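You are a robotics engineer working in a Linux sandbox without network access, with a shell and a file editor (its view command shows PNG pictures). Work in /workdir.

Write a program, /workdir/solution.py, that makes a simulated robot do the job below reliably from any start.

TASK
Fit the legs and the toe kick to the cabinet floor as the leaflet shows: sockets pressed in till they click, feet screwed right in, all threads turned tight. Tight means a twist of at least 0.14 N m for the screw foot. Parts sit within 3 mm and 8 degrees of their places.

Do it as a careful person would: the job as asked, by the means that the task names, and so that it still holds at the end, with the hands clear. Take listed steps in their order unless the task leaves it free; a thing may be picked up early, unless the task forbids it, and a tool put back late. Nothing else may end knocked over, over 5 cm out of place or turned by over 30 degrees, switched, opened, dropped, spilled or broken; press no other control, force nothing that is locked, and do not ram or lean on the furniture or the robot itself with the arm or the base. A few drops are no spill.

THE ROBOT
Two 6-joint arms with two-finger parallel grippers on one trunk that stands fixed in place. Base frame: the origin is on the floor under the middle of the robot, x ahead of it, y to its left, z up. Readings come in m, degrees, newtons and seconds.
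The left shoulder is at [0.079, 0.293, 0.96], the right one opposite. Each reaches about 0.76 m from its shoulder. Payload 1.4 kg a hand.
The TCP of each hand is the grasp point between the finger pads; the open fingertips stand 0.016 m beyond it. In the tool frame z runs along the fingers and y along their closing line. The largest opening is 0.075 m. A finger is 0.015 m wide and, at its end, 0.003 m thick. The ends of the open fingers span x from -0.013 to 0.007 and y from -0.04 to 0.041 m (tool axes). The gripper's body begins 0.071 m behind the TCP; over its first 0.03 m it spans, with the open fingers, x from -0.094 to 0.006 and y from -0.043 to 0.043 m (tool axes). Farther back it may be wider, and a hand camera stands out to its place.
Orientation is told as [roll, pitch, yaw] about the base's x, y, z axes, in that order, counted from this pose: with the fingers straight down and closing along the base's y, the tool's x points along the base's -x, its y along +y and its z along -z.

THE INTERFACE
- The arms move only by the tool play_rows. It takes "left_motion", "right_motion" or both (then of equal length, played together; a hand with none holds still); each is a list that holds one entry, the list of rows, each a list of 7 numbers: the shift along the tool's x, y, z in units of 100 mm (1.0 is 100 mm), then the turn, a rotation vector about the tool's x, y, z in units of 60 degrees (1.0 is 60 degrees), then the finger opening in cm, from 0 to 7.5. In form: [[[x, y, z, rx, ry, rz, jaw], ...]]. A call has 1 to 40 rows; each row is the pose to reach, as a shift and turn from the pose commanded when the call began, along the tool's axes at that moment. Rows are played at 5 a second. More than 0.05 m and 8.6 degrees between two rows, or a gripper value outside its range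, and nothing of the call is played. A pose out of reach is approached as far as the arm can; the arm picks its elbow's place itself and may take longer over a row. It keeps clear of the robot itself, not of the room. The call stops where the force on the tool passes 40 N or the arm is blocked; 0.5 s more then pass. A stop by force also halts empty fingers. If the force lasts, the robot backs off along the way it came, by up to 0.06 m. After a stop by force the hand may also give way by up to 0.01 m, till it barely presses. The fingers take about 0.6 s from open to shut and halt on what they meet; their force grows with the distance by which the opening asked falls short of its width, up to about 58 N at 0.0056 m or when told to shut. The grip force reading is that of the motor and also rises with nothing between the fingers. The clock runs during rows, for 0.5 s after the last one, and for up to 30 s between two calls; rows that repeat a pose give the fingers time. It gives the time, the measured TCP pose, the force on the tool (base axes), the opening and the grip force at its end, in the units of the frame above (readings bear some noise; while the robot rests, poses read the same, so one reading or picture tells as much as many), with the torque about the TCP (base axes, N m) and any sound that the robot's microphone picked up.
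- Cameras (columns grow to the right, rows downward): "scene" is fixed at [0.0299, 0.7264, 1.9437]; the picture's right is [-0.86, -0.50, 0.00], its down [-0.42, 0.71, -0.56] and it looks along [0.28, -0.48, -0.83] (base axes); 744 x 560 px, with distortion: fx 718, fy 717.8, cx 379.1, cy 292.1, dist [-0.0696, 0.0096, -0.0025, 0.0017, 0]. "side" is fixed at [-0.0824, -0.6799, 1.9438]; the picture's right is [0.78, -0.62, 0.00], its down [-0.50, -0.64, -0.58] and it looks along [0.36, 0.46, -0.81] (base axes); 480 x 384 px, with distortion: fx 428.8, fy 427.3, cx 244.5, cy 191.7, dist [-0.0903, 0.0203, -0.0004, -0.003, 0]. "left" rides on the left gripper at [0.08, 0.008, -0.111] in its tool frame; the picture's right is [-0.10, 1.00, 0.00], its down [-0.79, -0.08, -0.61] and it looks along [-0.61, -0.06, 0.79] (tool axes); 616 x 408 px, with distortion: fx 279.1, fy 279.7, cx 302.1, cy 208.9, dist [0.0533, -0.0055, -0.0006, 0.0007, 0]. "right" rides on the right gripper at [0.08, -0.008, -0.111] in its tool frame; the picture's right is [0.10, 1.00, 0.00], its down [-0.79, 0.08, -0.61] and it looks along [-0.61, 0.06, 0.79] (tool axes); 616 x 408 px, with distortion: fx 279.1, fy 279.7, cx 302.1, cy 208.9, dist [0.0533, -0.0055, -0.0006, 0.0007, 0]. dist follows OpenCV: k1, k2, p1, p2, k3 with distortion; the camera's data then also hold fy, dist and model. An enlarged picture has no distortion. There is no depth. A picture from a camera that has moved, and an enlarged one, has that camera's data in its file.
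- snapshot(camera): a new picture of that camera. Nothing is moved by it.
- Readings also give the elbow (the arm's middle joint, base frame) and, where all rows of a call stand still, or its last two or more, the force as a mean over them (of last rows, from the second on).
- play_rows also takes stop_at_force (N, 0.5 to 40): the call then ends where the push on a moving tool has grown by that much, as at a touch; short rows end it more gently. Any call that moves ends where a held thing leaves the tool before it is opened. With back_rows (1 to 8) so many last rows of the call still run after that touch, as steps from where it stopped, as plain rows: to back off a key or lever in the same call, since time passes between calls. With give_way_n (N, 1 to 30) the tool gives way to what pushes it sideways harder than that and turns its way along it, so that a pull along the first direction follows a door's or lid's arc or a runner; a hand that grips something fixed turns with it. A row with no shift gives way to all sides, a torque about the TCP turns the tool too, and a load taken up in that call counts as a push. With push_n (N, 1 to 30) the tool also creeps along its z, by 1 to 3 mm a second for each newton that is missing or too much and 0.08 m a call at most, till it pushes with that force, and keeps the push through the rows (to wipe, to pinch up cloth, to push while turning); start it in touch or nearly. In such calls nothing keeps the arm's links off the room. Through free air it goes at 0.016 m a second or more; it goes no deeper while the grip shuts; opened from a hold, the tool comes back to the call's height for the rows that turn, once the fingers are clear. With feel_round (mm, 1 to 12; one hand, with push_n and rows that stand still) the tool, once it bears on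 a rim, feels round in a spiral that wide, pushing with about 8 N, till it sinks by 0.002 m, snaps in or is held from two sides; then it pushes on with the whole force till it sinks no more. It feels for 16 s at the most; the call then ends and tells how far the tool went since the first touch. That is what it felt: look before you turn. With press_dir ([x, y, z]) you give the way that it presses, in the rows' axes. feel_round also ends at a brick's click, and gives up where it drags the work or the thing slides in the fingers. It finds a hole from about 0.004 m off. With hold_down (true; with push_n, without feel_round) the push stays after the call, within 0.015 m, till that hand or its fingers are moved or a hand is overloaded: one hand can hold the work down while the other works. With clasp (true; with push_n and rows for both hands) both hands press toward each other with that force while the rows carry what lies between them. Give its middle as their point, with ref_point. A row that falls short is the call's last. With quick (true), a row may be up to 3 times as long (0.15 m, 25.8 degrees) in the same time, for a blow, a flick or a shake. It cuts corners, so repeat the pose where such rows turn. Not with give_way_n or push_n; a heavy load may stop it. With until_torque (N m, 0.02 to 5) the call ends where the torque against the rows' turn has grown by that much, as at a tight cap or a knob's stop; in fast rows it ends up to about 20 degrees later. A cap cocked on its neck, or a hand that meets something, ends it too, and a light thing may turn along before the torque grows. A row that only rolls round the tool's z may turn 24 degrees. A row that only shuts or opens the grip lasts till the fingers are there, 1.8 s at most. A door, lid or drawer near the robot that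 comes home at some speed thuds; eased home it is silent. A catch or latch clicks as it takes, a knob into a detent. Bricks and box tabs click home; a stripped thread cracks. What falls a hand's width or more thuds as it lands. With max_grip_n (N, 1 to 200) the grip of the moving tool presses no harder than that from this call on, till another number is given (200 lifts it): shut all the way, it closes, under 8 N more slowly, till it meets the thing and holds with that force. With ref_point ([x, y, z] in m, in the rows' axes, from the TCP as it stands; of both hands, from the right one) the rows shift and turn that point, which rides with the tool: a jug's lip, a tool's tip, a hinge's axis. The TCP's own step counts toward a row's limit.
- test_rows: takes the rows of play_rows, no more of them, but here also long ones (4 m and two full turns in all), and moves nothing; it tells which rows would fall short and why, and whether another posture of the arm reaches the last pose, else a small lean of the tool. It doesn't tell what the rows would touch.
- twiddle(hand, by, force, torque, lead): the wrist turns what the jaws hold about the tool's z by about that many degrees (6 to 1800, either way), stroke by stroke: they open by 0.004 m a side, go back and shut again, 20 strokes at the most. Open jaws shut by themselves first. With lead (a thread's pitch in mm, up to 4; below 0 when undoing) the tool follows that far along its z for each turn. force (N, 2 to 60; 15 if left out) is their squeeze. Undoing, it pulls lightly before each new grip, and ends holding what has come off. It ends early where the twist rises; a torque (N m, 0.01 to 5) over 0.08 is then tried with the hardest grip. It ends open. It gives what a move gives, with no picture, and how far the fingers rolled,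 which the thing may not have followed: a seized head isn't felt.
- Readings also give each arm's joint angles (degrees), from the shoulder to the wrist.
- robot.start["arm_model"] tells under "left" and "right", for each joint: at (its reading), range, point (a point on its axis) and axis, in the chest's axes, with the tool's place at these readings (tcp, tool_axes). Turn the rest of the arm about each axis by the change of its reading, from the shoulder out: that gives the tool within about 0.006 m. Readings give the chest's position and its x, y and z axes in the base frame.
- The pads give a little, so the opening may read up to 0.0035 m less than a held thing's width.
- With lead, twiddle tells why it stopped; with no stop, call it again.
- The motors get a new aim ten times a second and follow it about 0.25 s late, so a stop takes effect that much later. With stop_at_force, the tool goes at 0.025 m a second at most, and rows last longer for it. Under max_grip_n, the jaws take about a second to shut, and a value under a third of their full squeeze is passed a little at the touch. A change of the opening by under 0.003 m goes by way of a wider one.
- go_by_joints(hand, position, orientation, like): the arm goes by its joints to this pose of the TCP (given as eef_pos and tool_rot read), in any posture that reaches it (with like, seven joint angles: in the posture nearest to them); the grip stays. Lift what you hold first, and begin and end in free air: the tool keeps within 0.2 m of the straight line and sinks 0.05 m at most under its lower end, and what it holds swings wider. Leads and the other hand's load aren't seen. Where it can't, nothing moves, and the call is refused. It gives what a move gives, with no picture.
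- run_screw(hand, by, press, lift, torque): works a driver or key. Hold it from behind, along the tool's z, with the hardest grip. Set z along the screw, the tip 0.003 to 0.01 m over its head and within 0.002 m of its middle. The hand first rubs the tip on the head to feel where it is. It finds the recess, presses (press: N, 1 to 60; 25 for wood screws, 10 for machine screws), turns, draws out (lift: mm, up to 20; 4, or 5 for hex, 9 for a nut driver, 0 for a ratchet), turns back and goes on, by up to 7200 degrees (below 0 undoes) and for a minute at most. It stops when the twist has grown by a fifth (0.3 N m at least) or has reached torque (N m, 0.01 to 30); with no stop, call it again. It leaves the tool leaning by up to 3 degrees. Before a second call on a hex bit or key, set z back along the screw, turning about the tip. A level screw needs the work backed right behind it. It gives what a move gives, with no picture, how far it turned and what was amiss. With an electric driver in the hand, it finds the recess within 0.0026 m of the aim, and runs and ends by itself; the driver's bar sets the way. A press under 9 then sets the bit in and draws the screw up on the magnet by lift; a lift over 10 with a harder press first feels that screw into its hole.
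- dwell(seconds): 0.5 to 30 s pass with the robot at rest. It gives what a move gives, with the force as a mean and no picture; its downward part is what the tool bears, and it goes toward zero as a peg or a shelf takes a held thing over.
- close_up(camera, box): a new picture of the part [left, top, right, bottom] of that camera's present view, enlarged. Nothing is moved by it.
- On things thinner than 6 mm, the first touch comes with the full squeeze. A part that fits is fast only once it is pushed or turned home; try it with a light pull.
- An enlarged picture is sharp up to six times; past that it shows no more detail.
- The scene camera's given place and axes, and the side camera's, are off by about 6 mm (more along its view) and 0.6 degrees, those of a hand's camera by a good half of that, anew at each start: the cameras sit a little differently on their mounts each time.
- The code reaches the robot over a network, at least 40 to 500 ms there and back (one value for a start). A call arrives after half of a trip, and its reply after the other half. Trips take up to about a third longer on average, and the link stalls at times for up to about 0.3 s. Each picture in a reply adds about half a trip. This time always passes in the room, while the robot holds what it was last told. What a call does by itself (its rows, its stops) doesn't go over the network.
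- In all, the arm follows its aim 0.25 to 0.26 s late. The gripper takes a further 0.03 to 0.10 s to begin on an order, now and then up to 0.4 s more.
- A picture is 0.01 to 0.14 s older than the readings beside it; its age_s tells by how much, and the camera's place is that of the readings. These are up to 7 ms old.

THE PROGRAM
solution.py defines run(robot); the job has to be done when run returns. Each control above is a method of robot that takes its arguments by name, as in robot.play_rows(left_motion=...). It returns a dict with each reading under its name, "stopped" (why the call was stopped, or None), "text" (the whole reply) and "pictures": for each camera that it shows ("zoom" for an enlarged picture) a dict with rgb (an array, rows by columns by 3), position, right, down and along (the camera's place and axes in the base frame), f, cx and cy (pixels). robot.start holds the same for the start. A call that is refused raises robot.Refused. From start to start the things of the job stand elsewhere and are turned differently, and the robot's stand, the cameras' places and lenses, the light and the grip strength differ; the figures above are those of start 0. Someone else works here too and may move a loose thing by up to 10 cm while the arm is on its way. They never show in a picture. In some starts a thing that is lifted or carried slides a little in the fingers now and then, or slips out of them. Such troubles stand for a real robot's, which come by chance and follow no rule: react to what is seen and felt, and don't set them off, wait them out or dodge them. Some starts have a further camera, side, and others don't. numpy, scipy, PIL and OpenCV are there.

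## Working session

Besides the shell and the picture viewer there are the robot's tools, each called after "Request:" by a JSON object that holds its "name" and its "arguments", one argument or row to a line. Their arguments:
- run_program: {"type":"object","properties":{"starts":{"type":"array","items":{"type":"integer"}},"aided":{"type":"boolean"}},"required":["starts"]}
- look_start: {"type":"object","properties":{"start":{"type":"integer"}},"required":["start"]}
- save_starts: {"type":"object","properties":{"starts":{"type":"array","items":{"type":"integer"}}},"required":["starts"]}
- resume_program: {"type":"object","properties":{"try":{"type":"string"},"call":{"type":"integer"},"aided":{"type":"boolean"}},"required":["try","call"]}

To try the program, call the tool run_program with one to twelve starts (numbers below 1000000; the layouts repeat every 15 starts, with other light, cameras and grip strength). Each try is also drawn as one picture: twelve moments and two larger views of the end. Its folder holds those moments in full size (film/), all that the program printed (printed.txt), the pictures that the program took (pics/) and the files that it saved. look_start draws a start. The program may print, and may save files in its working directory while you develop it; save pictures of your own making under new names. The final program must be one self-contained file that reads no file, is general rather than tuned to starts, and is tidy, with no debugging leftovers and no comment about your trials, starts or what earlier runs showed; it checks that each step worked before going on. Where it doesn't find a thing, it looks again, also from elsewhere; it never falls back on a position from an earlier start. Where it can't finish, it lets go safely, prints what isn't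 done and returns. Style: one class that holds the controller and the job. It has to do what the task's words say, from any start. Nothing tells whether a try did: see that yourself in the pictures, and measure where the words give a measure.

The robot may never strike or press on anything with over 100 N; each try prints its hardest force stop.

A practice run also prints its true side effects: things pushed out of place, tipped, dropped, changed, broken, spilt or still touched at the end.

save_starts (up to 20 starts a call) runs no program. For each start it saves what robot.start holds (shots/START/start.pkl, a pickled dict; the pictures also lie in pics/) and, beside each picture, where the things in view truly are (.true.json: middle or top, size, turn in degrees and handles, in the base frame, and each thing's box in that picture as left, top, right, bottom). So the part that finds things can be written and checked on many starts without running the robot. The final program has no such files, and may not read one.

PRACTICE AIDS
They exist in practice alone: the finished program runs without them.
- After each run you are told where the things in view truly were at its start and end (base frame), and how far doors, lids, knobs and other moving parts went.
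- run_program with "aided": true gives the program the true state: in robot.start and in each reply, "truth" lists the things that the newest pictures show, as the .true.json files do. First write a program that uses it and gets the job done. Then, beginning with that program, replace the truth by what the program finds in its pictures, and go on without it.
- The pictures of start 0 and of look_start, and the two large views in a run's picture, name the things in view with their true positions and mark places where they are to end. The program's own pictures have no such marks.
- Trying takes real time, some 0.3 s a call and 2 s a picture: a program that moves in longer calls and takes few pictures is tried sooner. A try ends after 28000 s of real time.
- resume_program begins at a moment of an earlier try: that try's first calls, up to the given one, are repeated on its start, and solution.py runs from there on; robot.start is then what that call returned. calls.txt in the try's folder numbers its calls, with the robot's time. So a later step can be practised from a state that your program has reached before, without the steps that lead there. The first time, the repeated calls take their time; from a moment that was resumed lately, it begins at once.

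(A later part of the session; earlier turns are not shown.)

Request:
{"name": "run_program", "arguments": {
  "starts": [1001,2003,5007,10004,20011,77777,100003,123456,888888,950002,999999,124],
  "aided": true
}}

```text
start 1001: the program ran to its end; ended at 1286 s after 642 calls; force stops 0; side effects: none; picture: runs/025_start1001/film.png
truly, at the start (base frame, m): leg tube middle [0.291, 0.298, 0.785], turned -147.0 degrees; leg tube middle [0.653, 0.213, 0.785], turned -20.0 degrees; leg tube middle [0.446, 0.439, 0.785], turned 160.0 degrees; leg tube middle [0.582, 0.247, 0.785], turned -141.0 degrees; toe kick clip middle [0.661, -0.108, 0.749], turned -68.0 degrees; toe kick clip middle [0.61, -0.455, 0.749], turned 152.0 degrees; toe kick middle [0.578, -0.018, 0.796], turned -88.0 degrees; leg socket middle [0.272, -0.254, 0.758], turned -69.0 degrees; screw foot middle [0.324, -0.478, 0.761], turned 52.0 degrees; leg socket middle [0.275, 0.222, 0.758], turned -68.0 degrees; screw foot middle [0.71, -0.37, 0.761], turned 105.0 degrees; leg socket middle [0.267, -0.344, 0.758], turned 100.0 degrees; screw foot middle [0.214, -0.462, 0.761], turned -102.0 degrees; leg socket middle [0.292, 0.378, 0.758], turned 53.0 degrees; screw foot middle [0.578, -0.32, 0.761], turned -175.0 degrees; holder block middle [0.425, -0.33, 0.752], turned -90.0 degrees
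truly, at the end (base frame, m): leg tube middle [0.323, -0.14, 0.811], turned 180.0 degrees; leg tube middle [0.323, 0.1, 0.811], turned -90.0 degrees; leg tube middle [0.473, 0.1, 0.811], turned 89.0 degrees; leg tube middle [0.473, -0.14, 0.81], turned 179.0 degrees; toe kick clip middle [0.315, 0.1, 0.795], turned -92.0 degrees; toe kick clip middle [0.315, -0.14, 0.795], turned -92.0 degrees; toe kick middle [0.281, -0.019, 0.808], turned -90.0 degrees; leg socket middle [0.473, -0.14, 0.767], turned 0.0 degrees; screw foot middle [0.473, -0.14, 0.857], turned 111.0 degrees; leg socket middle [0.323, 0.1, 0.768], turned 0.0 degrees; screw foot middle [0.324, 0.1, 0.857], turned 165.0 degrees; leg socket middle [0.323, -0.14, 0.768], turned 90.0 degrees; screw foot middle [0.323, -0.14, 0.857], turned -28.0 degrees; leg socket middle [0.473, 0.1, 0.768], turned -90.0 degrees; screw foot middle [0.473, 0.101, 0.857], turned -131.0 degrees; holder block middle [0.425, -0.33, 0.752], turned -90.0 degrees
no side ['scene', 'right', 'left']
The legs and the toe kick are fitted.
t 1284.5 real 2596 cpu 194

start 2003: the program ran to its end; ended at 1206 s after 731 calls; force stops 0; side effects: none; picture: runs/025_start2003/film.png
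truly, at the start (base frame, m): leg tube middle [0.485, 0.517, 0.785], turned -68.0 degrees; leg tube middle [0.304, 0.512, 0.785], turned 38.0 degrees; leg tube middle [0.666, 0.34, 0.785], turned 170.0 degrees; leg tube middle [0.421, 0.533, 0.785], turned 103.0 degrees; toe kick clip middle [0.709, -0.015, 0.749], turned 179.0 degrees; toe kick clip middle [0.702, -0.199, 0.749], turned -177.0 degrees; toe kick middle [0.631, 0.078, 0.796], turned -94.0 degrees; leg socket middle [0.313, -0.192, 0.758], turned 38.0 degrees; screw foot middle [0.572, -0.353, 0.761], turned 37.0 degrees; leg socket middle [0.32, 0.331, 0.758], turned -113.0 degrees; screw foot middle [0.435, -0.25, 0.767], turned -95.0 degrees; leg socket middle [0.314, -0.299, 0.758], turned -171.0 degrees; screw foot middle [0.588, -0.228, 0.759], turned -125.0 degrees; leg socket middle [0.312, 0.427, 0.758], turned -82.0 degrees; screw foot middle [0.434, -0.357, 0.761], turned 178.0 degrees; holder block middle [0.483, -0.209, 0.752], turned -95.0 degrees
truly, at the end (base frame, m): leg tube middle [0.523, 0.2, 0.811], turned -91.0 degrees; leg tube middle [0.523, -0.04, 0.81], turned -91.0 degrees; leg tube middle [0.373, 0.2, 0.81], turned 180.0 degrees; leg tube middle [0.373, -0.04, 0.811], turned 0.0 degrees; toe kick clip middle [0.365, 0.2, 0.795], turned -90.0 degrees; toe kick clip middle [0.365, -0.04, 0.795], turned -90.0 degrees; toe kick middle [0.332, 0.081, 0.808], turned -90.0 degrees; leg socket middle [0.523, -0.04, 0.767], turned 0.0 degrees; screw foot middle [0.373, -0.04, 0.857], turned 81.0 degrees; leg socket middle [0.373, 0.2, 0.767], turned -90.0 degrees; screw foot middle [0.373, 0.2, 0.857], turned -33.0 degrees; leg socket middle [0.373, -0.04, 0.768], turned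 180.0 degrees; screw foot middle [0.523, 0.2, 0.857], turned 134.0 degrees; leg socket middle [0.523, 0.2, 0.768], turned -90.0 degrees; screw foot middle [0.523, -0.04, 0.857], turned -139.0 degrees; blue lead middle [0.359, 0.68, 0.743]
The legs and the toe kick are fitted.
t 1203.8 real 2639 cpu 210

start 5007: the program ran to its end; ended at 1191 s after 690 calls; force stops 0; side effects: none; picture: runs/025_start5007/film.png
truly, at the start (base frame, m): leg tube middle [0.393, 0.347, 0.785], turned 83.0 degrees; leg tube middle [0.579, 0.334, 0.785], turned 157.0 degrees; leg tube middle [0.686, 0.128, 0.785], turned 17.0 degrees; leg tube middle [0.737, 0.21, 0.785], turned 7.0 degrees; toe kick clip middle [0.653, -0.451, 0.749], turned -6.0 degrees; toe kick clip middle [0.637, -0.547, 0.749], turned -59.0 degrees; toe kick middle [0.702, -0.192, 0.796], turned -107.0 degrees; leg socket middle [0.385, -0.349, 0.758], turned -101.0 degrees; screw foot middle [0.741, -0.514, 0.761], turned 45.0 degrees; leg socket middle [0.391, 0.168, 0.758], turned -41.0 degrees; screw foot middle [0.473, -0.36, 0.767], turned 17.0 degrees; leg socket middle [0.363, -0.462, 0.758], turned -95.0 degrees; screw foot middle [0.564, -0.355, 0.767], turned -86.0 degrees; leg socket middle [0.381, 0.259, 0.758], turned 51.0 degrees; screw foot middle [0.42, -0.557, 0.761], turned 113.0 degrees; holder block middle [0.525, 0.19, 0.752], turned -90.0 degrees
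truly, at the end (base frame, m): leg tube middle [0.423, 0.0, 0.811], turned 0.0 degrees; leg tube middle [0.573, 0.0, 0.81], turned 89.0 degrees; leg tube middle [0.423, -0.24, 0.811], turned 0.0 degrees; leg tube middle [0.573, -0.24, 0.81], turned -91.0 degrees; toe kick clip middle [0.415, 0.0, 0.795], turned -90.0 degrees; toe kick clip middle [0.415, -0.24, 0.795], turned -90.0 degrees; toe kick middle [0.381, -0.121, 0.808], turned -90.0 degrees; leg socket middle [0.573, -0.24, 0.767], turned 0.0 degrees; screw foot middle [0.423, -0.24, 0.857], turned 58.0 degrees; leg socket middle [0.573, 0.0, 0.767], turned -90.0 degrees; screw foot middle [0.573, 0.0, 0.857], turned 46.0 degrees; leg socket middle [0.423, -0.24, 0.768], turned -90.0 degrees; screw foot middle [0.423, 0.0, 0.857], turned -41.0 degrees; leg socket middle [0.423, 0.0, 0.768], turned 90.0 degrees; screw foot middle [0.573, -0.24, 0.857], turned 156.0 degrees; blue lead middle [0.409, 0.48, 0.743]
no side ['scene', 'right', 'left']
The legs and the toe kick are fitted.
t 1189.5 real 2407 cpu 78

start 10004: the program ran to its end; ended at 1195 s after 674 calls; force stops 0; side effects: none; picture: runs/025_start10004/film.png
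truly, at the start (base frame, m): leg tube middle [0.426, 0.436, 0.785], turned -102.0 degrees; leg tube middle [0.716, 0.262, 0.785], turned -163.0 degrees; leg tube middle [0.319, 0.451, 0.785], turned 83.0 degrees; leg tube middle [0.508, 0.446, 0.785], turned 126.0 degrees; toe kick clip middle [0.679, -0.335, 0.749], turned -107.0 degrees; toe kick clip middle [0.637, -0.446, 0.749], turned -146.0 degrees; toe kick middle [0.645, 0.053, 0.796], turned -97.0 degrees; leg socket middle [0.322, -0.347, 0.758], turned -104.0 degrees; screw foot middle [0.732, -0.444, 0.761], turned -164.0 degrees; leg socket middle [0.301, 0.22, 0.758], turned -178.0 degrees; screw foot middle [0.371, -0.463, 0.761], turned -61.0 degrees; leg socket middle [0.286, -0.439, 0.758], turned 80.0 degrees; screw foot middle [0.685, -0.214, 0.761], turned -45.0 degrees; leg socket middle [0.332, 0.303, 0.758], turned -35.0 degrees; screw foot middle [0.461, -0.468, 0.761], turned -167.0 degrees; holder block middle [0.475, -0.33, 0.752], turned -90.0 degrees
truly, at the end (base frame, m): leg tube middle [0.373, -0.14, 0.81], turned 179.0 degrees; leg tube middle [0.523, -0.14, 0.81], turned 179.0 degrees; leg tube middle [0.373, 0.1, 0.81], turned 0.0 degrees; leg tube middle [0.522, 0.1, 0.81], turned 90.0 degrees; toe kick clip middle [0.365, 0.1, 0.795], turned -90.0 degrees; toe kick clip middle [0.365, -0.14, 0.795], turned -90.0 degrees; toe kick middle [0.331, -0.02, 0.808], turned -90.0 degrees; leg socket middle [0.523, -0.14, 0.767], turned 0.0 degrees; screw foot middle [0.373, 0.1, 0.857], turned -106.0 degrees; leg socket middle [0.523, 0.1, 0.767], turned -180.0 degrees; screw foot middle [0.523, -0.14, 0.857], turned -31.0 degrees; leg socket middle [0.373, -0.14, 0.767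], turned 90.0 degrees; screw foot middle [0.522, 0.1, 0.857], turned -15.0 degrees; leg socket middle [0.373, 0.1, 0.767], turned 0.0 degrees; screw foot middle [0.373, -0.14, 0.857], turned -123.0 degrees; blue lead middle [0.359, 0.58, 0.743]
Setback: the clip isn't where it was seen.
The legs and the toe kick are fitted.
t 1192.0 real 2494 cpu 130

start 20011: the program ran to its end; ended at 1047 s after 628 calls; force stops 0; side effects: none; picture: runs/025_start20011/film.png
truly, at the start (base frame, m): leg tube middle [0.381, 0.374, 0.785], turned -94.0 degrees; leg tube middle [0.327, 0.367, 0.785], turned 7.0 degrees; leg tube middle [0.574, 0.223, 0.785], turned 175.0 degrees; leg tube middle [0.532, 0.164, 0.785], turned -171.0 degrees; toe kick clip middle [0.703, -0.497, 0.749], turned 161.0 degrees; toe kick clip middle [0.616, -0.446, 0.749], turned -1.0 degrees; toe kick middle [0.622, -0.068, 0.796], turned -91.0 degrees; leg socket middle [0.277, -0.309, 0.758], turned -94.0 degrees; screw foot middle [0.389, -0.302, 0.767], turned -92.0 degrees; leg socket middle [0.285, 0.183, 0.758], turned 7.0 degrees; screw foot middle [0.43, -0.504, 0.761], turned -1.0 degrees; leg socket middle [0.268, -0.403, 0.758], turned 86.0 degrees; screw foot middle [0.603, -0.338, 0.761], turned 154.0 degrees; leg socket middle [0.277, 0.269, 0.758], turned -78.0 degrees; screw foot middle [0.347, -0.503, 0.761], turned 42.0 degrees; holder block middle [0.432, -0.349, 0.752], turned -92.0 degrees
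truly, at the end (base frame, m): leg tube middle [0.323, 0.05, 0.811], turned 180.0 degrees; leg tube middle [0.473, -0.19, 0.81], turned -91.0 degrees; leg tube middle [0.323, -0.19, 0.811], turned 90.0 degrees; leg tube middle [0.473, 0.05, 0.811], turned 178.0 degrees; toe kick clip middle [0.315, -0.19, 0.795], turned -89.0 degrees; toe kick clip middle [0.315, 0.05, 0.795], turned -89.0 degrees; toe kick middle [0.281, -0.071, 0.808], turned -90.0 degrees; leg socket middle [0.473, -0.19, 0.767], turned -90.0 degrees; screw foot middle [0.323, 0.05, 0.857], turned -33.0 degrees; leg socket middle [0.323, 0.05, 0.768], turned 0.0 degrees; screw foot middle [0.473, -0.19, 0.857], turned 42.0 degrees; leg socket middle [0.323, -0.19, 0.768], turned 90.0 degrees; screw foot middle [0.473, 0.05, 0.857], turned -161.0 degrees; leg socket middle [0.473, 0.05, 0.768], turned 180.0 degrees; screw foot middle [0.322, -0.19, 0.857], turned 102.0 degrees; holder block middle [0.432, -0.349, 0.752], turned -92.0 degrees
no side ['scene', 'right', 'left']
The legs and the toe kick are fitted.
t 1046.5 real 2121 cpu 98

start 77777: the program ran to its end; ended at 1245 s after 645 calls; force stops 0; side effects: none; picture: runs/025_start77777/film.png
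truly, at the start (base frame, m): leg tube middle [0.651, 0.087, 0.785], turned 50.0 degrees; leg tube middle [0.529, 0.349, 0.785], turned 47.0 degrees; leg tube middle [0.253, 0.206, 0.785], turned -112.0 degrees; leg tube middle [0.682, 0.164, 0.785], turned -117.0 degrees; toe kick clip middle [0.603, -0.398, 0.749], turned -136.0 degrees; toe kick clip middle [0.31, -0.559, 0.749], turned 91.0 degrees; toe kick middle [0.611, -0.134, 0.796], turned -100.0 degrees; leg socket middle [0.238, -0.392, 0.758], turned 20.0 degrees; screw foot middle [0.583, -0.512, 0.761], turned 40.0 degrees; leg socket middle [0.286, 0.134, 0.758], turned -112.0 degrees; screw foot middle [0.326, -0.385, 0.761], turned -137.0 degrees; leg socket middle [0.28, -0.475, 0.758], turned -90.0 degrees; screw foot middle [0.44, -0.556, 0.761], turned 76.0 degrees; leg socket middle [0.411, 0.355, 0.758], turned 67.0 degrees; screw foot middle [0.47, -0.475, 0.767], turned -90.0 degrees; blue lead middle [0.309, 0.48, 0.743]
truly, at the end (base frame, m): leg tube middle [0.472, -0.24, 0.811], turned -1.0 degrees; leg tube middle [0.323, 0.0, 0.81], turned -90.0 degrees; leg tube middle [0.473, 0.0, 0.81], turned -91.0 degrees; leg tube middle [0.323, -0.24, 0.811], turned 180.0 degrees; toe kick clip middle [0.315, -0.24, 0.795], turned -90.0 degrees; toe kick clip middle [0.315, 0.0, 0.795], turned -90.0 degrees; toe kick middle [0.282, -0.121, 0.808], turned -90.0 degrees; leg socket middle [0.323, -0.24, 0.768], turned 0.0 degrees; screw foot middle [0.473, 0.0, 0.857], turned 100.0 degrees; leg socket middle [0.473, 0.0, 0.767], turned 180.0 degrees; screw foot middle [0.323, -0.24, 0.857], turned -123.0 degrees; leg socket middle [0.473, -0.24, 0.768], turned -90.0 degrees; screw foot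 middle [0.472, -0.24, 0.857], turned 120.0 degrees; leg socket middle [0.323, 0.0, 0.767], turned -90.0 degrees; screw foot middle [0.323, 0.0, 0.857], turned -16.0 degrees; blue lead middle [0.309, 0.48, 0.743]
The legs and the toe kick are fitted.
t 1239.9 real 2484 cpu 96

start 100003: the program ran to its end; ended at 1305 s after 723 calls; force stops 0; side effects: none; picture: runs/025_start100003/film.png
truly, at the start (base frame, m): leg tube middle [0.514, 0.388, 0.785], turned -121.0 degrees; leg tube middle [0.554, 0.221, 0.785], turned 66.0 degrees; leg tube middle [0.661, 0.299, 0.785], turned -172.0 degrees; leg tube middle [0.424, 0.152, 0.775], turned -180.0 degrees; toe kick clip middle [0.653, -0.074, 0.749], turned 74.0 degrees; toe kick clip middle [0.649, -0.239, 0.749], turned 84.0 degrees; toe kick middle [0.579, -0.02, 0.796], turned -90.0 degrees; leg socket middle [0.289, -0.277, 0.758], turned 150.0 degrees; screw foot middle [0.388, -0.475, 0.761], turned -20.0 degrees; leg socket middle [0.247, 0.235, 0.758], turned -74.0 degrees; screw foot middle [0.312, -0.473, 0.761], turned 2.0 degrees; leg socket middle [0.287, -0.383, 0.758], turned 16.0 degrees; screw foot middle [0.654, 0.026, 0.761], turned -88.0 degrees; leg socket middle [0.367, 0.441, 0.758], turned 23.0 degrees; screw foot middle [0.653, -0.345, 0.761], turned 26.0 degrees; holder block middle [0.425, -0.33, 0.752], turned -90.0 degrees
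truly, at the end (base frame, m): leg tube middle [0.473, 0.1, 0.811], turned 180.0 degrees; leg tube middle [0.473, -0.14, 0.811], turned -1.0 degrees; leg tube middle [0.323, 0.1, 0.811], turned 180.0 degrees; leg tube middle [0.323, -0.14, 0.811], turned 90.0 degrees; toe kick clip middle [0.315, -0.14, 0.795], turned -89.0 degrees; toe kick clip middle [0.315, 0.099, 0.795], turned -89.0 degrees; toe kick middle [0.281, -0.021, 0.808], turned -90.0 degrees; leg socket middle [0.323, -0.14, 0.768], turned 180.0 degrees; screw foot middle [0.473, -0.14, 0.857], turned 55.0 degrees; leg socket middle [0.323, 0.1, 0.768], turned 0.0 degrees; screw foot middle [0.323, -0.14, 0.857], turned 18.0 degrees; leg socket middle [0.473, -0.14, 0.768], turned 90.0 degrees; screw foot middle [0.323, 0.1, 0.857], turned -75.0 degrees; leg socket middle [0.473, 0.1, 0.768], turned -90.0 degrees; screw foot middle [0.473, 0.1, 0.857], turned 102.0 degrees; blue lead middle [0.309, 0.58, 0.743]
no side ['scene', 'right', 'left']
Setback: the socket isn't where it was seen.
Setback: the hand didn't get down to the clip.
Setback: there is no clear way for the left arm.
The legs and the toe kick are fitted.
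t 1302.7 real 2535 cpu 126

start 123456: the program ran to its end; ended at 1642 s after 974 calls; force stops 0; side effects: none; picture: runs/025_start123456/film.png
truly, at the start (base frame, m): leg tube middle [0.339, 0.527, 0.785], turned 160.0 degrees; leg tube middle [0.664, 0.224, 0.785], turned -120.0 degrees; leg tube middle [0.547, 0.482, 0.757], turned 156.0 degrees; leg tube middle [0.467, 0.283, 0.791], turned -99.0 degrees; toe kick clip middle [0.559, -0.203, 0.749], turned 76.0 degrees; toe kick clip middle [0.684, -0.349, 0.749], turned 109.0 degrees; toe kick middle [0.579, 0.03, 0.796], turned -90.0 degrees; leg socket middle [0.263, -0.319, 0.758], turned -127.0 degrees; screw foot middle [0.658, -0.189, 0.761], turned 137.0 degrees; leg socket middle [0.269, 0.282, 0.758], turned -178.0 degrees; screw foot middle [0.573, -0.305, 0.761], turned 22.0 degrees; leg socket middle [0.26, -0.404, 0.758], turned -168.0 degrees; screw foot middle [0.657, 0.007, 0.761], turned -50.0 degrees; leg socket middle [0.268, 0.432, 0.758], turned -80.0 degrees; screw foot middle [0.485, -0.423, 0.761], turned 87.0 degrees; holder block middle [0.43, 0.334, 0.752], turned -99.0 degrees
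truly, at the end (base frame, m): leg tube middle [0.474, 0.15, 0.81], turned 89.0 degrees; leg tube middle [0.473, -0.09, 0.81], turned 180.0 degrees; leg tube middle [0.323, -0.089, 0.81], turned 0.0 degrees; leg tube middle [0.324, 0.151, 0.81], turned -90.0 degrees; toe kick clip middle [0.314, -0.088, 0.795], turned -93.0 degrees; toe kick clip middle [0.315, 0.152, 0.795], turned -93.0 degrees; toe kick middle [0.281, 0.033, 0.808], turned -90.0 degrees; leg socket middle [0.473, -0.09, 0.767], turned 0.0 degrees; screw foot middle [0.324, 0.151, 0.857], turned -178.0 degrees; leg socket middle [0.473, 0.15, 0.767], turned 90.0 degrees; screw foot middle [0.474, 0.15, 0.857], turned 67.0 degrees; leg socket middle [0.323, -0.09, 0.767], turned -90.0 degrees; screw foot middle [0.323, -0.089, 0.857], turned -83.0 degrees; leg socket middle [0.323, 0.15, 0.767], turned -90.0 degrees; screw foot middle [0.473, -0.09, 0.857], turned 133.0 degrees; holder block middle [0.425, -0.28, 0.752], turned -90.0 degrees
no side ['scene', 'right', 'left']
The legs and the toe kick are fitted.
t 1640.4 real 3976 cpu 133

start 888888: the program ran to its end; ended at 1034 s after 648 calls; force stops 0; side effects: none; picture: runs/025_start888888/film.png
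truly, at the start (base frame, m): leg tube middle [0.688, 0.192, 0.757], turned -117.0 degrees; leg tube middle [0.663, 0.142, 0.785], turned 146.0 degrees; leg tube middle [0.516, 0.421, 0.785], turned -70.0 degrees; leg tube middle [0.565, 0.246, 0.757], turned 120.0 degrees; toe kick clip middle [0.583, -0.291, 0.749], turned -165.0 degrees; toe kick clip middle [0.615, -0.394, 0.749], turned 148.0 degrees; toe kick middle [0.579, -0.02, 0.796], turned -90.0 degrees; leg socket middle [0.304, -0.248, 0.758], turned 86.0 degrees; screw foot middle [0.398, -0.264, 0.767], turned -85.0 degrees; leg socket middle [0.255, 0.25, 0.758], turned 41.0 degrees; screw foot middle [0.246, -0.452, 0.761], turned 72.0 degrees; leg socket middle [0.3, -0.329, 0.758], turned -124.0 degrees; screw foot middle [0.488, -0.256, 0.767], turned -85.0 degrees; leg socket middle [0.389, 0.412, 0.758], turned 126.0 degrees; screw foot middle [0.467, -0.454, 0.761], turned 0.0 degrees; holder block middle [0.433, 0.262, 0.752], turned -87.0 degrees
truly, at the end (base frame, m): leg tube middle [0.323, 0.1, 0.811], turned -180.0 degrees; leg tube middle [0.473, -0.14, 0.811], turned 88.0 degrees; leg tube middle [0.473, 0.101, 0.811], turned -90.0 degrees; leg tube middle [0.323, -0.14, 0.811], turned -1.0 degrees; toe kick clip middle [0.315, 0.1, 0.795], turned -90.0 degrees; toe kick clip middle [0.315, -0.14, 0.795], turned -90.0 degrees; toe kick middle [0.281, -0.021, 0.808], turned -90.0 degrees; leg socket middle [0.473, -0.14, 0.768], turned -180.0 degrees; screw foot middle [0.323, -0.14, 0.857], turned -71.0 degrees; leg socket middle [0.473, 0.1, 0.768], turned 0.0 degrees; screw foot middle [0.473, 0.101, 0.857], turned -153.0 degrees; leg socket middle [0.323, -0.14, 0.768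], turned -90.0 degrees; screw foot middle [0.322, 0.1, 0.857], turned -24.0 degrees; leg socket middle [0.323, 0.1, 0.768], turned -180.0 degrees; screw foot middle [0.473, -0.14, 0.857], turned 43.0 degrees; blue lead middle [0.309, 0.58, 0.743]
The legs and the toe kick are fitted.
t 1032.4 real 2260 cpu 124

start 950002: the program ran to its end; ended at 1506 s after 939 calls; force stops 0; side effects: none; picture: runs/025_start950002/film.png
truly, at the start (base frame, m): leg tube middle [0.685, -0.07, 0.785], turned 36.0 degrees; leg tube middle [0.672, -0.255, 0.785], turned 32.0 degrees; leg tube middle [0.797, -0.215, 0.785], turned 32.0 degrees; leg tube middle [0.502, -0.583, 0.785], turned -59.0 degrees; toe kick clip middle [0.221, -0.837, 0.749], turned 150.0 degrees; toe kick clip middle [0.387, -0.816, 0.749], turned -46.0 degrees; toe kick middle [0.468, -0.487, 0.796], turned -136.0 degrees; leg socket middle [0.061, -0.481, 0.758], turned -138.0 degrees; screw foot middle [0.138, -0.541, 0.767], turned -135.0 degrees; leg socket middle [0.42, -0.11, 0.758], turned -81.0 degrees; screw foot middle [0.209, -0.689, 0.759], turned 85.0 degrees; leg socket middle [-0.007, -0.556, 0.758], turned 106.0 degrees; screw foot middle [0.387, -0.666, 0.761], turned 21.0 degrees; leg socket middle [0.494, -0.034, 0.758], turned -34.0 degrees; screw foot middle [0.281, -0.64, 0.761], turned -22.0 degrees; holder block middle [0.138, -0.605, 0.752], turned -135.0 degrees
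truly, at the end (base frame, m): leg tube middle [0.434, -0.19, 0.81], turned 45.0 degrees; leg tube middle [0.54, -0.297, 0.81], turned 45.0 degrees; leg tube middle [0.264, -0.36, 0.81], turned 45.0 degrees; leg tube middle [0.37, -0.466, 0.81], turned -45.0 degrees; toe kick clip middle [0.429, -0.184, 0.795], turned -139.0 degrees; toe kick clip middle [0.259, -0.353, 0.795], turned -138.0 degrees; toe kick middle [0.321, -0.243, 0.808], turned -135.0 degrees; leg socket middle [0.264, -0.36, 0.767], turned 45.0 degrees; screw foot middle [0.264, -0.36, 0.857], turned -60.0 degrees; leg socket middle [0.54, -0.296, 0.767], turned -45.0 degrees; screw foot middle [0.434, -0.19, 0.857], turned 150.0 degrees; leg socket middle [0.434, -0.19, 0.767], turned -135.0 degrees; screw foot middle [0.37, -0.466, 0.857], turned 35.0 degrees; leg socket middle [0.37, -0.466, 0.767], turned -135.0 degrees; screw foot middle [0.54, -0.297, 0.857], turned 83.0 degrees; holder block middle [0.138, -0.605, 0.752], turned -135.0 degrees
no side ['scene', 'right', 'left']
The legs and the toe kick are fitted.
t 1504.2 real 3819 cpu 189

start 999999: the program ran to its end; ended at 1378 s after 858 calls; force stops 0; side effects: none; picture: runs/025_start999999/film.png
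truly, at the start (base frame, m): leg tube middle [0.277, 0.327, 0.785], turned -105.0 degrees; leg tube middle [0.444, 0.191, 0.791], turned -89.0 degrees; leg tube middle [0.325, 0.264, 0.785], turned 69.0 degrees; leg tube middle [0.567, 0.357, 0.785], turned -14.0 degrees; toe kick clip middle [0.722, -0.235, 0.749], turned -171.0 degrees; toe kick clip middle [0.382, -0.511, 0.749], turned -54.0 degrees; toe kick middle [0.645, -0.109, 0.796], turned -88.0 degrees; leg socket middle [0.285, -0.293, 0.758], turned 91.0 degrees; screw foot middle [0.368, -0.314, 0.761], turned -155.0 degrees; leg socket middle [0.346, 0.171, 0.758], turned -106.0 degrees; screw foot middle [0.632, -0.376, 0.761], turned -3.0 degrees; leg socket middle [0.315, -0.419, 0.758], turned -100.0 degrees; screw foot middle [0.491, -0.515, 0.761], turned 180.0 degrees; leg socket middle [0.409, 0.39, 0.758], turned -23.0 degrees; screw foot middle [0.764, -0.487, 0.761], turned 107.0 degrees; holder block middle [0.489, 0.236, 0.752], turned -89.0 degrees
truly, at the end (base frame, m): leg tube middle [0.373, -0.19, 0.81], turned 180.0 degrees; leg tube middle [0.523, 0.05, 0.81], turned -92.0 degrees; leg tube middle [0.523, -0.19, 0.811], turned -2.0 degrees; leg tube middle [0.374, 0.05, 0.81], turned 0.0 degrees; toe kick clip middle [0.366, 0.05, 0.795], turned -89.0 degrees; toe kick clip middle [0.365, -0.19, 0.795], turned -89.0 degrees; toe kick middle [0.332, -0.071, 0.808], turned -90.0 degrees; leg socket middle [0.523, -0.19, 0.768], turned 90.0 degrees; screw foot middle [0.523, -0.19, 0.857], turned -111.0 degrees; leg socket middle [0.523, 0.05, 0.767], turned -90.0 degrees; screw foot middle [0.374, 0.05, 0.857], turned 41.0 degrees; leg socket middle [0.373, -0.189, 0.767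], turned -90.0 degrees; screw foot middle [0.523, 0.05, 0.857], turned -122.0 degrees; leg socket middle [0.373, 0.051, 0.767], turned 0.0 degrees; screw foot middle [0.373, -0.19, 0.857], turned 155.0 degrees; holder block middle [0.475, -0.38, 0.752], turned -90.0 degrees
Setback: the tube isn't where it was seen.
The legs and the toe kick are fitted.
t 1375.5 real 2931 cpu 151

start 124: the program ran to its end; ended at 1140 s after 719 calls; force stops 0; side effects: none; picture: runs/025_start124/film.png
truly, at the start (base frame, m): leg tube middle [0.441, 0.36, 0.785], turned 9.0 degrees; leg tube middle [0.716, 0.162, 0.785], turned 109.0 degrees; leg tube middle [0.447, 0.419, 0.785], turned -121.0 degrees; leg tube middle [0.528, 0.142, 0.785], turned 176.0 degrees; toe kick clip middle [0.747, -0.292, 0.749], turned -91.0 degrees; toe kick clip middle [0.529, -0.516, 0.749], turned 88.0 degrees; toe kick middle [0.679, -0.07, 0.796], turned -90.0 degrees; leg socket middle [0.362, -0.318, 0.758], turned 90.0 degrees; screw foot middle [0.413, -0.398, 0.76], turned -91.0 degrees; leg socket middle [0.357, 0.168, 0.758], turned -116.0 degrees; screw foot middle [0.686, -0.377, 0.761], turned -28.0 degrees; leg socket middle [0.404, -0.513, 0.758], turned 151.0 degrees; screw foot middle [0.622, -0.526, 0.761], turned -90.0 degrees; leg socket middle [0.356, 0.267, 0.758], turned -176.0 degrees; screw foot middle [0.352, -0.401, 0.761], turned -168.0 degrees; holder block middle [0.525, 0.24, 0.752], turned -90.0 degrees
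truly, at the end (base frame, m): leg tube middle [0.423, 0.05, 0.811], turned -90.0 degrees; leg tube middle [0.573, -0.19, 0.81], turned 88.0 degrees; leg tube middle [0.423, -0.19, 0.81], turned 180.0 degrees; leg tube middle [0.573, 0.05, 0.81], turned 179.0 degrees; toe kick clip middle [0.415, 0.05, 0.795], turned -90.0 degrees; toe kick clip middle [0.415, -0.19, 0.795], turned -90.0 degrees; toe kick middle [0.381, -0.07, 0.808], turned -90.0 degrees; leg socket middle [0.423, -0.19, 0.767], turned 90.0 degrees; screw foot middle [0.423, 0.05, 0.857], turned 96.0 degrees; leg socket middle [0.573, 0.05, 0.767], turned -90.0 degrees; screw foot middle [0.573, 0.05, 0.857], turned 17.0 degrees; leg socket middle [0.573, -0.19, 0.767], turned 180.0 degrees; screw foot middle [0.423, -0.19, 0.857], turned -60.0 degrees; leg socket middle [0.423, 0.05, 0.768], turned 180.0 degrees; screw foot middle [0.573, -0.19, 0.857], turned -125.0 degrees; holder block middle [0.525, -0.38, 0.752], turned -90.0 degrees
Setback: the hand didn't get down to the clip.
The legs and the toe kick are fitted.
t 1138.1 real 2544 cpu 165
```

```bash
cd /workdir; cp -r src old/src_025; ls runs | tail -20; cat build.sh; wc -l src/*
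```

```text
023_start104
023_start105
023_start106
023_start107
023_start109
023_start112
023_start113
023_start114
025_start100003
025_start10004
025_start1001
025_start123456
025_start124
025_start20011
025_start2003
025_start5007
025_start77777
025_start888888
025_start950002
025_start999999
#!/bin/bash
# build.sh [dev file]: joins the sources to solution.py
cd /workdir
if [ -n "$1" ]; then cat src/[a-y]_*.py dev/common.py "$1" > solution.py; else cat src/[a-z]_*.py > solution.py; fi
cat src/[a-y]_*.py > lib.py
python3 -m py_compile solution.py
   233 src/a_geometry.py
   128 src/b_camera.py
   231 src/c_shapes.py
    80 src/d_parts.py
   189 src/e_search.py
   281 src/f_plan.py
   281 src/j_control.py
   175 src/k_survey.py
   201 src/l_handle.py
   293 src/m_job.py
   302 src/n_kick.py
     4 src/z_run.py
  2398 total
```

```bash
cd /workdir; cat src/n_kick.py
```

```text
    # -------------------------------------------------------------------------------------------- the toe kick

    def room_shift(self):
        """The shift of the floor that best lets the toe kick stand on it clear of the robot's slab; None if none is needed.
        Nothing may be in the floor's way but a holder, which gives way a little."""
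        ready = carry(KICK_READY, KICK.edges[::2, :3])
        if distances(ready, [self.slab()]).min() > 6 * MM:
            return None
        ways = lattice((-100, 100), (-100, 100), (0, 0), 4)[:, :3]
        costs = np.linalg.norm(ways, axis=1) + 4 * np.maximum(12 * MM - distances(ready + ways[:, None], [self.slab()]).min(1), 0)
        beside = [(thing.kind.shape, thing.pose) for thing in self.loose if not self.on_floor(thing)]
        for shape, pose in beside + [body for body in self.fixtures.values() if body[0] is not BENCH]:
            points = carry(pose, shape.edges[::3, :3]) * (1, 1, 0)
            outside = np.maximum(np.subtract((FLOOR_X[0], FLOOR_Y[0]), points[:, :2] - ways[:, None, :2]),
                                 np.subtract(points[:, :2] - ways[:, None, :2], (FLOOR_X[1], FLOOR_Y[1])))
            pushed = np.maximum(2 * MM - outside.max(2).min(1), 0)
            costs += np.where(pushed > 35 * MM * (shape is HOLDER), 1 + pushed, pushed)
        way = ways[costs.argmin()]
        return way if np.linalg.norm(way) > 5 * MM else None

    def drag_floor(self, way):
        """Draws the floor some way over the bench by the foremost socket that a hand can take along, best with a pad
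        behind it, and presses that socket down again."""
        self.drags += 1
        legs, poses = np.argsort(-LEGS @ way[:2]), grasps("socket")[0]
        tables = []
        for rank, socket in enumerate(self.fitted["socket", leg] for leg in legs):
            table = sum(grasp_table(self.arms, socket.kind, pose @ socket.pose, self.bodies(socket)) for pose in (np.eye(4), shift(*way)))
            tables.append(table + 30 * rank - 20 * np.abs((socket.pose @ poses)[..., :3, 1] @ unit(way)))
        if np.isinf(tables).all():
            raise RuntimeError("no socket can be reached to shift the floor")
        rank, number, *best = np.unravel_index(np.argmin(tables), np.shape(tables))
        arm, socket = self.arms[number], self.fitted["socket", legs[rank]]
        arm.gap, hand = socket.kind.width + SPARE, socket.pose @ poses[tuple(best)]
        self.travel(arm, joints_for(arm, shift(z=RISE) @ hand)[0])
        self.close_on(arm, socket, hand)
        arm.load = None
        self.surveyed, hand, trail = False, self.pose(arm), arm.trail
        for share in np.minimum(np.linspace(0.1, 1.6, 11), 1):
            self.move(arm, shift(*share * way) @ hand, 0.15)
            left = np.linalg.norm(way) - (self.pose(arm) - hand)[:3, 3] @ unit(way)
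            if left < 2 * MM or np.linalg.norm(self.reading[f"{arm.name}_force"][:2]) > DRAG_FORCE:
                break
            self.trim(arm, 0.7)
        arm.trail = trail
        self.play(arm, arm.joints[None])
        end = self.pose(arm) @ inverse(hand) @ socket.pose
        self.refer_to(level(*end[:2, 3], socket.kind.seat, heading(end)) @ inverse(socket.pose))
        self.play(arm, arm.joints + np.outer((0.3, 0.6, 1, 1), self.leaning(arm, -UP * CLICK_FORCE, socket.pose[:3, 3])))
        self.release(arm, RISE)

    def kick_grasp(self, kick, goal):
        """The arm and the grasp, at the middle of the toe kick's upper edge, that best take it to a goal. To reach it
        the hand may lean across it; it rights itself in the fingers. Gives the leaning grasp and the righted one."""
        side, pitch, tilt = np.array(list(itertools.product((-90, 90), range(-20, 41, 5), range(0, 37, 3)))).T * DEG
        edge, upright = shift(-kick.kind.width / 2, 0, kick.kind.grip), grasp_poses(np.zeros(3), side, pitch, BACKS[0])
        leaning, righted = edge @ spin(1, -tilt) @ upright, edge @ upright
        costs = np.array([pose_costs(arm, kick.pose @ leaning, KICK_GAP, self.bodies(kick), askew=45 * DEG)
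                          + pose_costs(arm, goal @ righted, KICK_GAP, self.bodies(kick)) + (tilt / (8 * DEG)) ** 2 + 3 * pitch ** 2
                          for arm in self.arms])
        costs += self.random.uniform(0, min(self.setbacks, 3), costs.shape)
        number, best = np.unravel_index(costs.argmin(), costs.shape)
        if np.isinf(costs.min()):
            raise RuntimeError("the toe kick can't be reached")
        return self.arms[number], leaning[best], righted[best]

    def see_kick(self, guess, spreads, screens):
        """The fit of the toe kick near a pose in the fixed cameras; None where they show too little of that place."""
        views = [self.photo(name, carry(guess, KICK.corners), 0.08) for name in self.stands]
        fit = best_of(fit_shape(views, KICK, guess, spread, screens, 6) for spread in spreads)
        return fit if fit and shows_enough(fit, KINDS["toe kick"]) else None

    def see_standing(self, kick):
        """Measures the standing toe kick anew. Tells whether it was seen."""
        height = max(ground_height(middle_of(kick)[None], self.grounds()[:1])[0], STAND_TOP)
        kick.pose = level(*kick.pose[:2, 3], height, heading(kick.pose))
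        spreads = [resting_spread(kick.pose, size * MM, 0.2 * MM, 1.2 * DEG, 0, 0.15 * DEG) for size in (2.5, 7)]
        fit = self.see_kick(kick.pose, spreads, [*self.grounds(), *self.screens(kick)])
        if fit and fit.score > FOUND:
            kick.pose = fit.pose
        return fit and fit.score > FOUND

    def regard_kick(self, arm):
        """Measures how the toe kick hangs in the hand, whose own camera sees it only edge on."""
        if not self.holds(arm):
            raise RuntimeError("the toe kick has left the hand")
        for _ in range(2):
            guess = self.load_pose(arm)
            fit = self.see_kick(guess, [held_spread(arm.load, scale) for scale in (1, 3)], self.screens())
            if fit and fit.score > FOUND:
                arm.load.grip = inverse(self.pose(arm)) @ fit.pose
            if not fit or fit.score > SURE or apart(fit.pose, guess) < 2 * MM:
                return

    def take_kick(self, kick, goal):
        """Takes the toe kick and lifts it free. Gives the arm."""
        arm, leaning, righted = self.kick_grasp(kick, goal)
        arm.gap = KICK_GAP
        self.travel(arm, joints_for(arm, shift(z=RISE) @ kick.pose @ leaning)[0])
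        self.see_standing(kick)
        spread = np.r_[4 * MM, 0.3 * MM, 0.2 * MM, 0.05 * DEG, 0.2 * DEG, 1 * DEG]
        fit = fit_shape([self.photo(arm.name)], KICK, kick.pose, spread, self.screens(kick))
        if not fit or fit.score < FOUND:
            raise RuntimeError("the toe kick isn't where it was seen")
        kick.pose, hand = fit.pose, fit.pose @ leaning
        self.close_on(arm, kick, hand)
        arm.load.grip = inverse(righted @ from_twist(to_twist(inverse(arm.load.grip @ leaning)) * (1, 0, 1, 0, 1, 0)))
        arm.trail = arm.trail + self.leaning(arm, UP * KICK_WEIGHT, hand[:3, 3])
        self.move(arm, shift(z=RISE) @ hand, 0.25)
        self.regard_kick(arm)
        return arm

    def put_kick(self, arm):
        """Stands the toe kick in the hand on the floor, in front of the legs."""
        self.travel(arm, self.load_joints(arm, shift(z=35 * MM) @ KICK_READY))
        self.trim(arm)
        self.regard_kick(arm)
        self.move(arm, shift(z=12 * MM) @ KICK_READY @ inverse(arm.load.grip), 0.2)
        self.settle(arm, 1.5 * MM)
        self.move(arm, shift(z=-1 * MM) @ KICK_READY @ inverse(arm.load.grip), 0.06)
        self.bear(arm, shift(z=-2 * MM) @ KICK_READY, KICK_WEIGHT)
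        self.leave_kick(arm)

    def leave_kick(self, arm):
        """Lets go of the toe kick where it stands on the floor."""
        here = self.load_pose(arm)
        kick = SimpleNamespace(kind=arm.load.kind, pose=level(*here[:2, 3], FLOOR_TOP, heading(here)))
        self.loose.append(kick)
        arm.trail = arm.trail - self.leaning(arm, UP * KICK_WEIGHT, self.pose(arm)[:3, 3])
        self.release(arm, RISE + 10 * MM)
        self.park(arm)
        if not self.see_standing(kick):
            raise RuntimeError("the toe kick isn't seen standing")

    def stand_kick(self, kick):
        self.put_kick(self.take_kick(kick, KICK_READY))

    def see_tabs(self):
        """Where the middle between the clips' tabs is."""
        clips = [self.fitted["clip", leg] for leg in FRONT_LEGS]
        for clip in clips:
            clip.pose = self.see_clip(clip)
        if max(abs(heading(clip.pose)) for clip in clips) > 5 * CLIP_SLACK:
            raise RuntimeError("a clip is turned aside under its foot")
        return np.mean([carry(clip.pose, [(-37.1 * MM, 0, 0)])[0] for clip in clips], 0)

    def hang_kick(self):
        """Does the next thing towards having the toe kick on the tabs, or sees that it is there."""
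        for arm in self.arms:
            self.park(arm)
        self.follow_floor()
        kick = next(iter(self.things("toe kick")), None)
        if not kick:
            raise RuntimeError("the toe kick isn't to be seen standing")
        if apart(kick.pose, KICK_READY) > 35 * MM:
            return self.stand_kick(kick)
        seen, channels = self.see_standing(kick), np.array([(0, 0.12, 0), (0, -0.12, 0)])
        misses = np.abs(carry(kick.pose, channels) - carry(KICK_HOME, channels))
        self.kick_hung = seen and misses[:, 0].max() < 3.2 * MM and misses[:, 1].max() < (1.8 + 0.2 * self.hangings) * MM
        if not self.kick_hung:
            home = shift(*self.see_tabs()[:2], FLOOR_TOP)
            arm = self.take_kick(kick, KICK_HOME)
            self.feel_onto_tabs(arm, home)
            self.centre_kick(arm)
            self.hangings += 1
            self.leave_kick(arm)

    def feel_onto_tabs(self, arm, home):
        """Tries wherever the channels most likely meet the tabs, until the toe kick slides down."""
        offsets = np.arange(-20, 21) * 0.4 * MM
        belief, drift = np.exp(-(offsets / MM) ** 2 / 3) + 0.05 * np.exp(-(offsets / MM) ** 2 / 24), 0.0
        for number in range(9):
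            aim = offsets[ndimage.gaussian_filter1d(belief, 3).argmax()]
            over = shift(y=aim - drift, z=KICK_LIFT) @ home
            self.move(arm, shift(x=-15 * MM, z=15 * MM) @ over @ inverse(arm.load.grip), 0.3)
            if number:
                self.regard_kick(arm)
            stuck = self.slide_kick(arm, over)
            if stuck is None:
                return
            reached = stuck[1, 3] - home[1, 3]
            drift = np.clip(drift + 0.5 * (reached - aim), -3 * MM, 3 * MM)
            belief *= 1 - 0.7 / (1 + np.exp((np.abs(offsets - reached) - 1.5 * MM) / (0.3 * MM)))
        raise RuntimeError("the toe kick doesn't go down on the tabs")

    def slide_kick(self, arm, over):
        """Leans the toe kick's back lightly against the tabs and lowers it to the floor. Where it sticks, it is lifted
        again, and that pose is given."""
        for back, share in ((9 * MM, 0.8), (3 * MM, 0.6)):
            self.move(arm, shift(x=-back, z=back) @ over @ inverse(arm.load.grip), 0.12)
            self.trim(arm, share)
        push, down = self.leaning(arm, np.array([1.5, 0, 0]), over[:3, 3]), self.leaning(arm, -UP * 2, self.pose(arm)[:3, 3])
        self.follow(arm, self.load_joints(arm, over) + np.outer((0.3, 0.6, 1), push))
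        start = over
        for drop, least in ((17 * MM, 11 * MM), (KICK_LIFT + 3 * MM, KICK_LIFT - 5 * MM)):
            end = shift(z=-drop) @ over
            self.follow(arm, self.load_joints(arm, blend(start, end, np.linspace(0.15, 1, 7))) + push + down)
            start, here = end, self.load_pose(arm)
            if here[2, 3] > over[2, 3] - least:
                self.follow(arm, self.load_joints(arm, blend(here, shift(z=5 * MM) @ over, np.linspace(0, 1, 5))))
                return here
        return None

    def centre_kick(self, arm):
        """Shifts the hung toe kick along its length, the clips turning with it, until it is flush with the floor's sides."""
        self.play(arm, arm.joints[None])
        self.regard_kick(arm)
        goal = self.pose(arm)[1, 3] - self.load_pose(arm)[1, 3]
        for _ in range(6):
            miss = goal - self.pose(arm)[1, 3]
            if abs(miss) > 0.8 * MM:
                self.move(arm, shift(y=np.clip(miss, -2.5 * MM, 2.5 * MM)) @ true_pose(arm, arm.aim), 0.1)

    # ------------------------------------------------------------------------------------------------- the job

    def clear_view(self, middle):
        self.choose_parks(middle)
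        for arm in self.arms:
            self.park(arm)
            self.renew_order(arm)

    def prepare(self):
        """Finds the floor and the leaflet, and learns the arms' errors."""
        if not self.framed:
            self.clear_view((0.42, 0, 0))
            self.find_floor()
        self.clear_view((0, 0, 0))
        if "leaflet" not in self.fixtures:
            self.find_leaflet()
        self.follow_floor()
        for arm in self.arms:
            if len(arm.sightings) < 5:
                self.calibrate(arm)
                self.park(arm, blind=True)
                if self.follow_floor() > 3 * MM:
                    arm.sightings = []
                if len(arm.sightings) < 5 and self.setbacks < 4:
                    raise RuntimeError(f"the {arm.name} arm's errors couldn't be measured")
        self.ready = True

    def let_go(self, arm):
        """After a setback: sets down what the hand still holds, or just opens it, and rises clear."""
        if self.holds(arm) and not hasattr(arm.load, "troubled"):
            arm.load.troubled, kind = True, arm.load.kind
            height = 60 * MM if kind.large else kind.entry + HOVER
            self.move(arm, shift(z=max(height - self.load_pose(arm)[2, 3], 5 * MM)) @ self.pose(arm), 0.3)
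            if kind.large:
                self.put_kick(arm)
            else:
                self.set_down(arm, self.prospects(kind, True, False, (), ()))
        arm.load = None
        if self.pose(arm)[2, 3] < 0.17:
            arm.trail = np.zeros(6)
            self.play(arm, arm.joints[None])
            self.set_gap(arm, arm.gap or self.width(arm) + SPARE)
            self.follow(arm, self.rows_along(arm, way_up(arm, arm.aim, 0.18 - self.pose(arm)[2, 3], 0), 0.5))

    def still_to_do(self):
        steps = [f"{len(self.open_legs(name))} x {name}" for name in LEG_PARTS if self.open_legs(name)]
        steps += [f"{len(LEGS) - len(self.tight)} x screwing a foot tight"] * (len(self.tight) < len(LEGS))
        return steps + ["the toe kick"] * (not self.kick_hung)

    def next_step(self):
        """Does the next thing in the leaflet's order."""
        slack = [leg for name, leg in self.fitted if name == "foot" and leg not in self.tight]
        names = [name for name in LEG_PARTS if self.open_legs(name)]
        way = self.room_shift() if names[:1] == ["tube"] and self.drags < 4 else None
        if way is not None:
            self.drag_floor(way)
        elif slack:
            self.screw(slack[0])
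        elif names:
            self.advance(names[0])
        else:
            self.hang_kick()

    def work(self):
        """Works through the job; after each setback it lets go, looks at everything anew and goes on from there."""
        steps = 0
        while self.still_to_do() and self.setbacks <= MOST_SETBACKS and steps < MOST_STEPS:
            try:
                if self.surveyed:
                    steps += 1
                    self.next_step()
                else:
                    for arm in self.arms:
                        self.let_go(arm)
                    if not self.ready:
                        self.prepare()
                    self.survey()
                    self.surveyed = True
            except (RuntimeError, ValueError, self.robot.Refused) as trouble:
                self.setbacks, self.surveyed = self.setbacks + 1, False
                print(f"Setback: {trouble}.")
        for arm in self.arms:
            for step in (self.let_go, self.let_go, self.park):
                try:
                    step(arm)
                except (RuntimeError, ValueError, self.robot.Refused) as trouble:
                    print(f"While clearing the {arm.name} hand: {trouble}.")
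        print(f"Not done: {', '.join(self.still_to_do())}." if self.still_to_do() else "The legs and the toe kick are fitted.")
```

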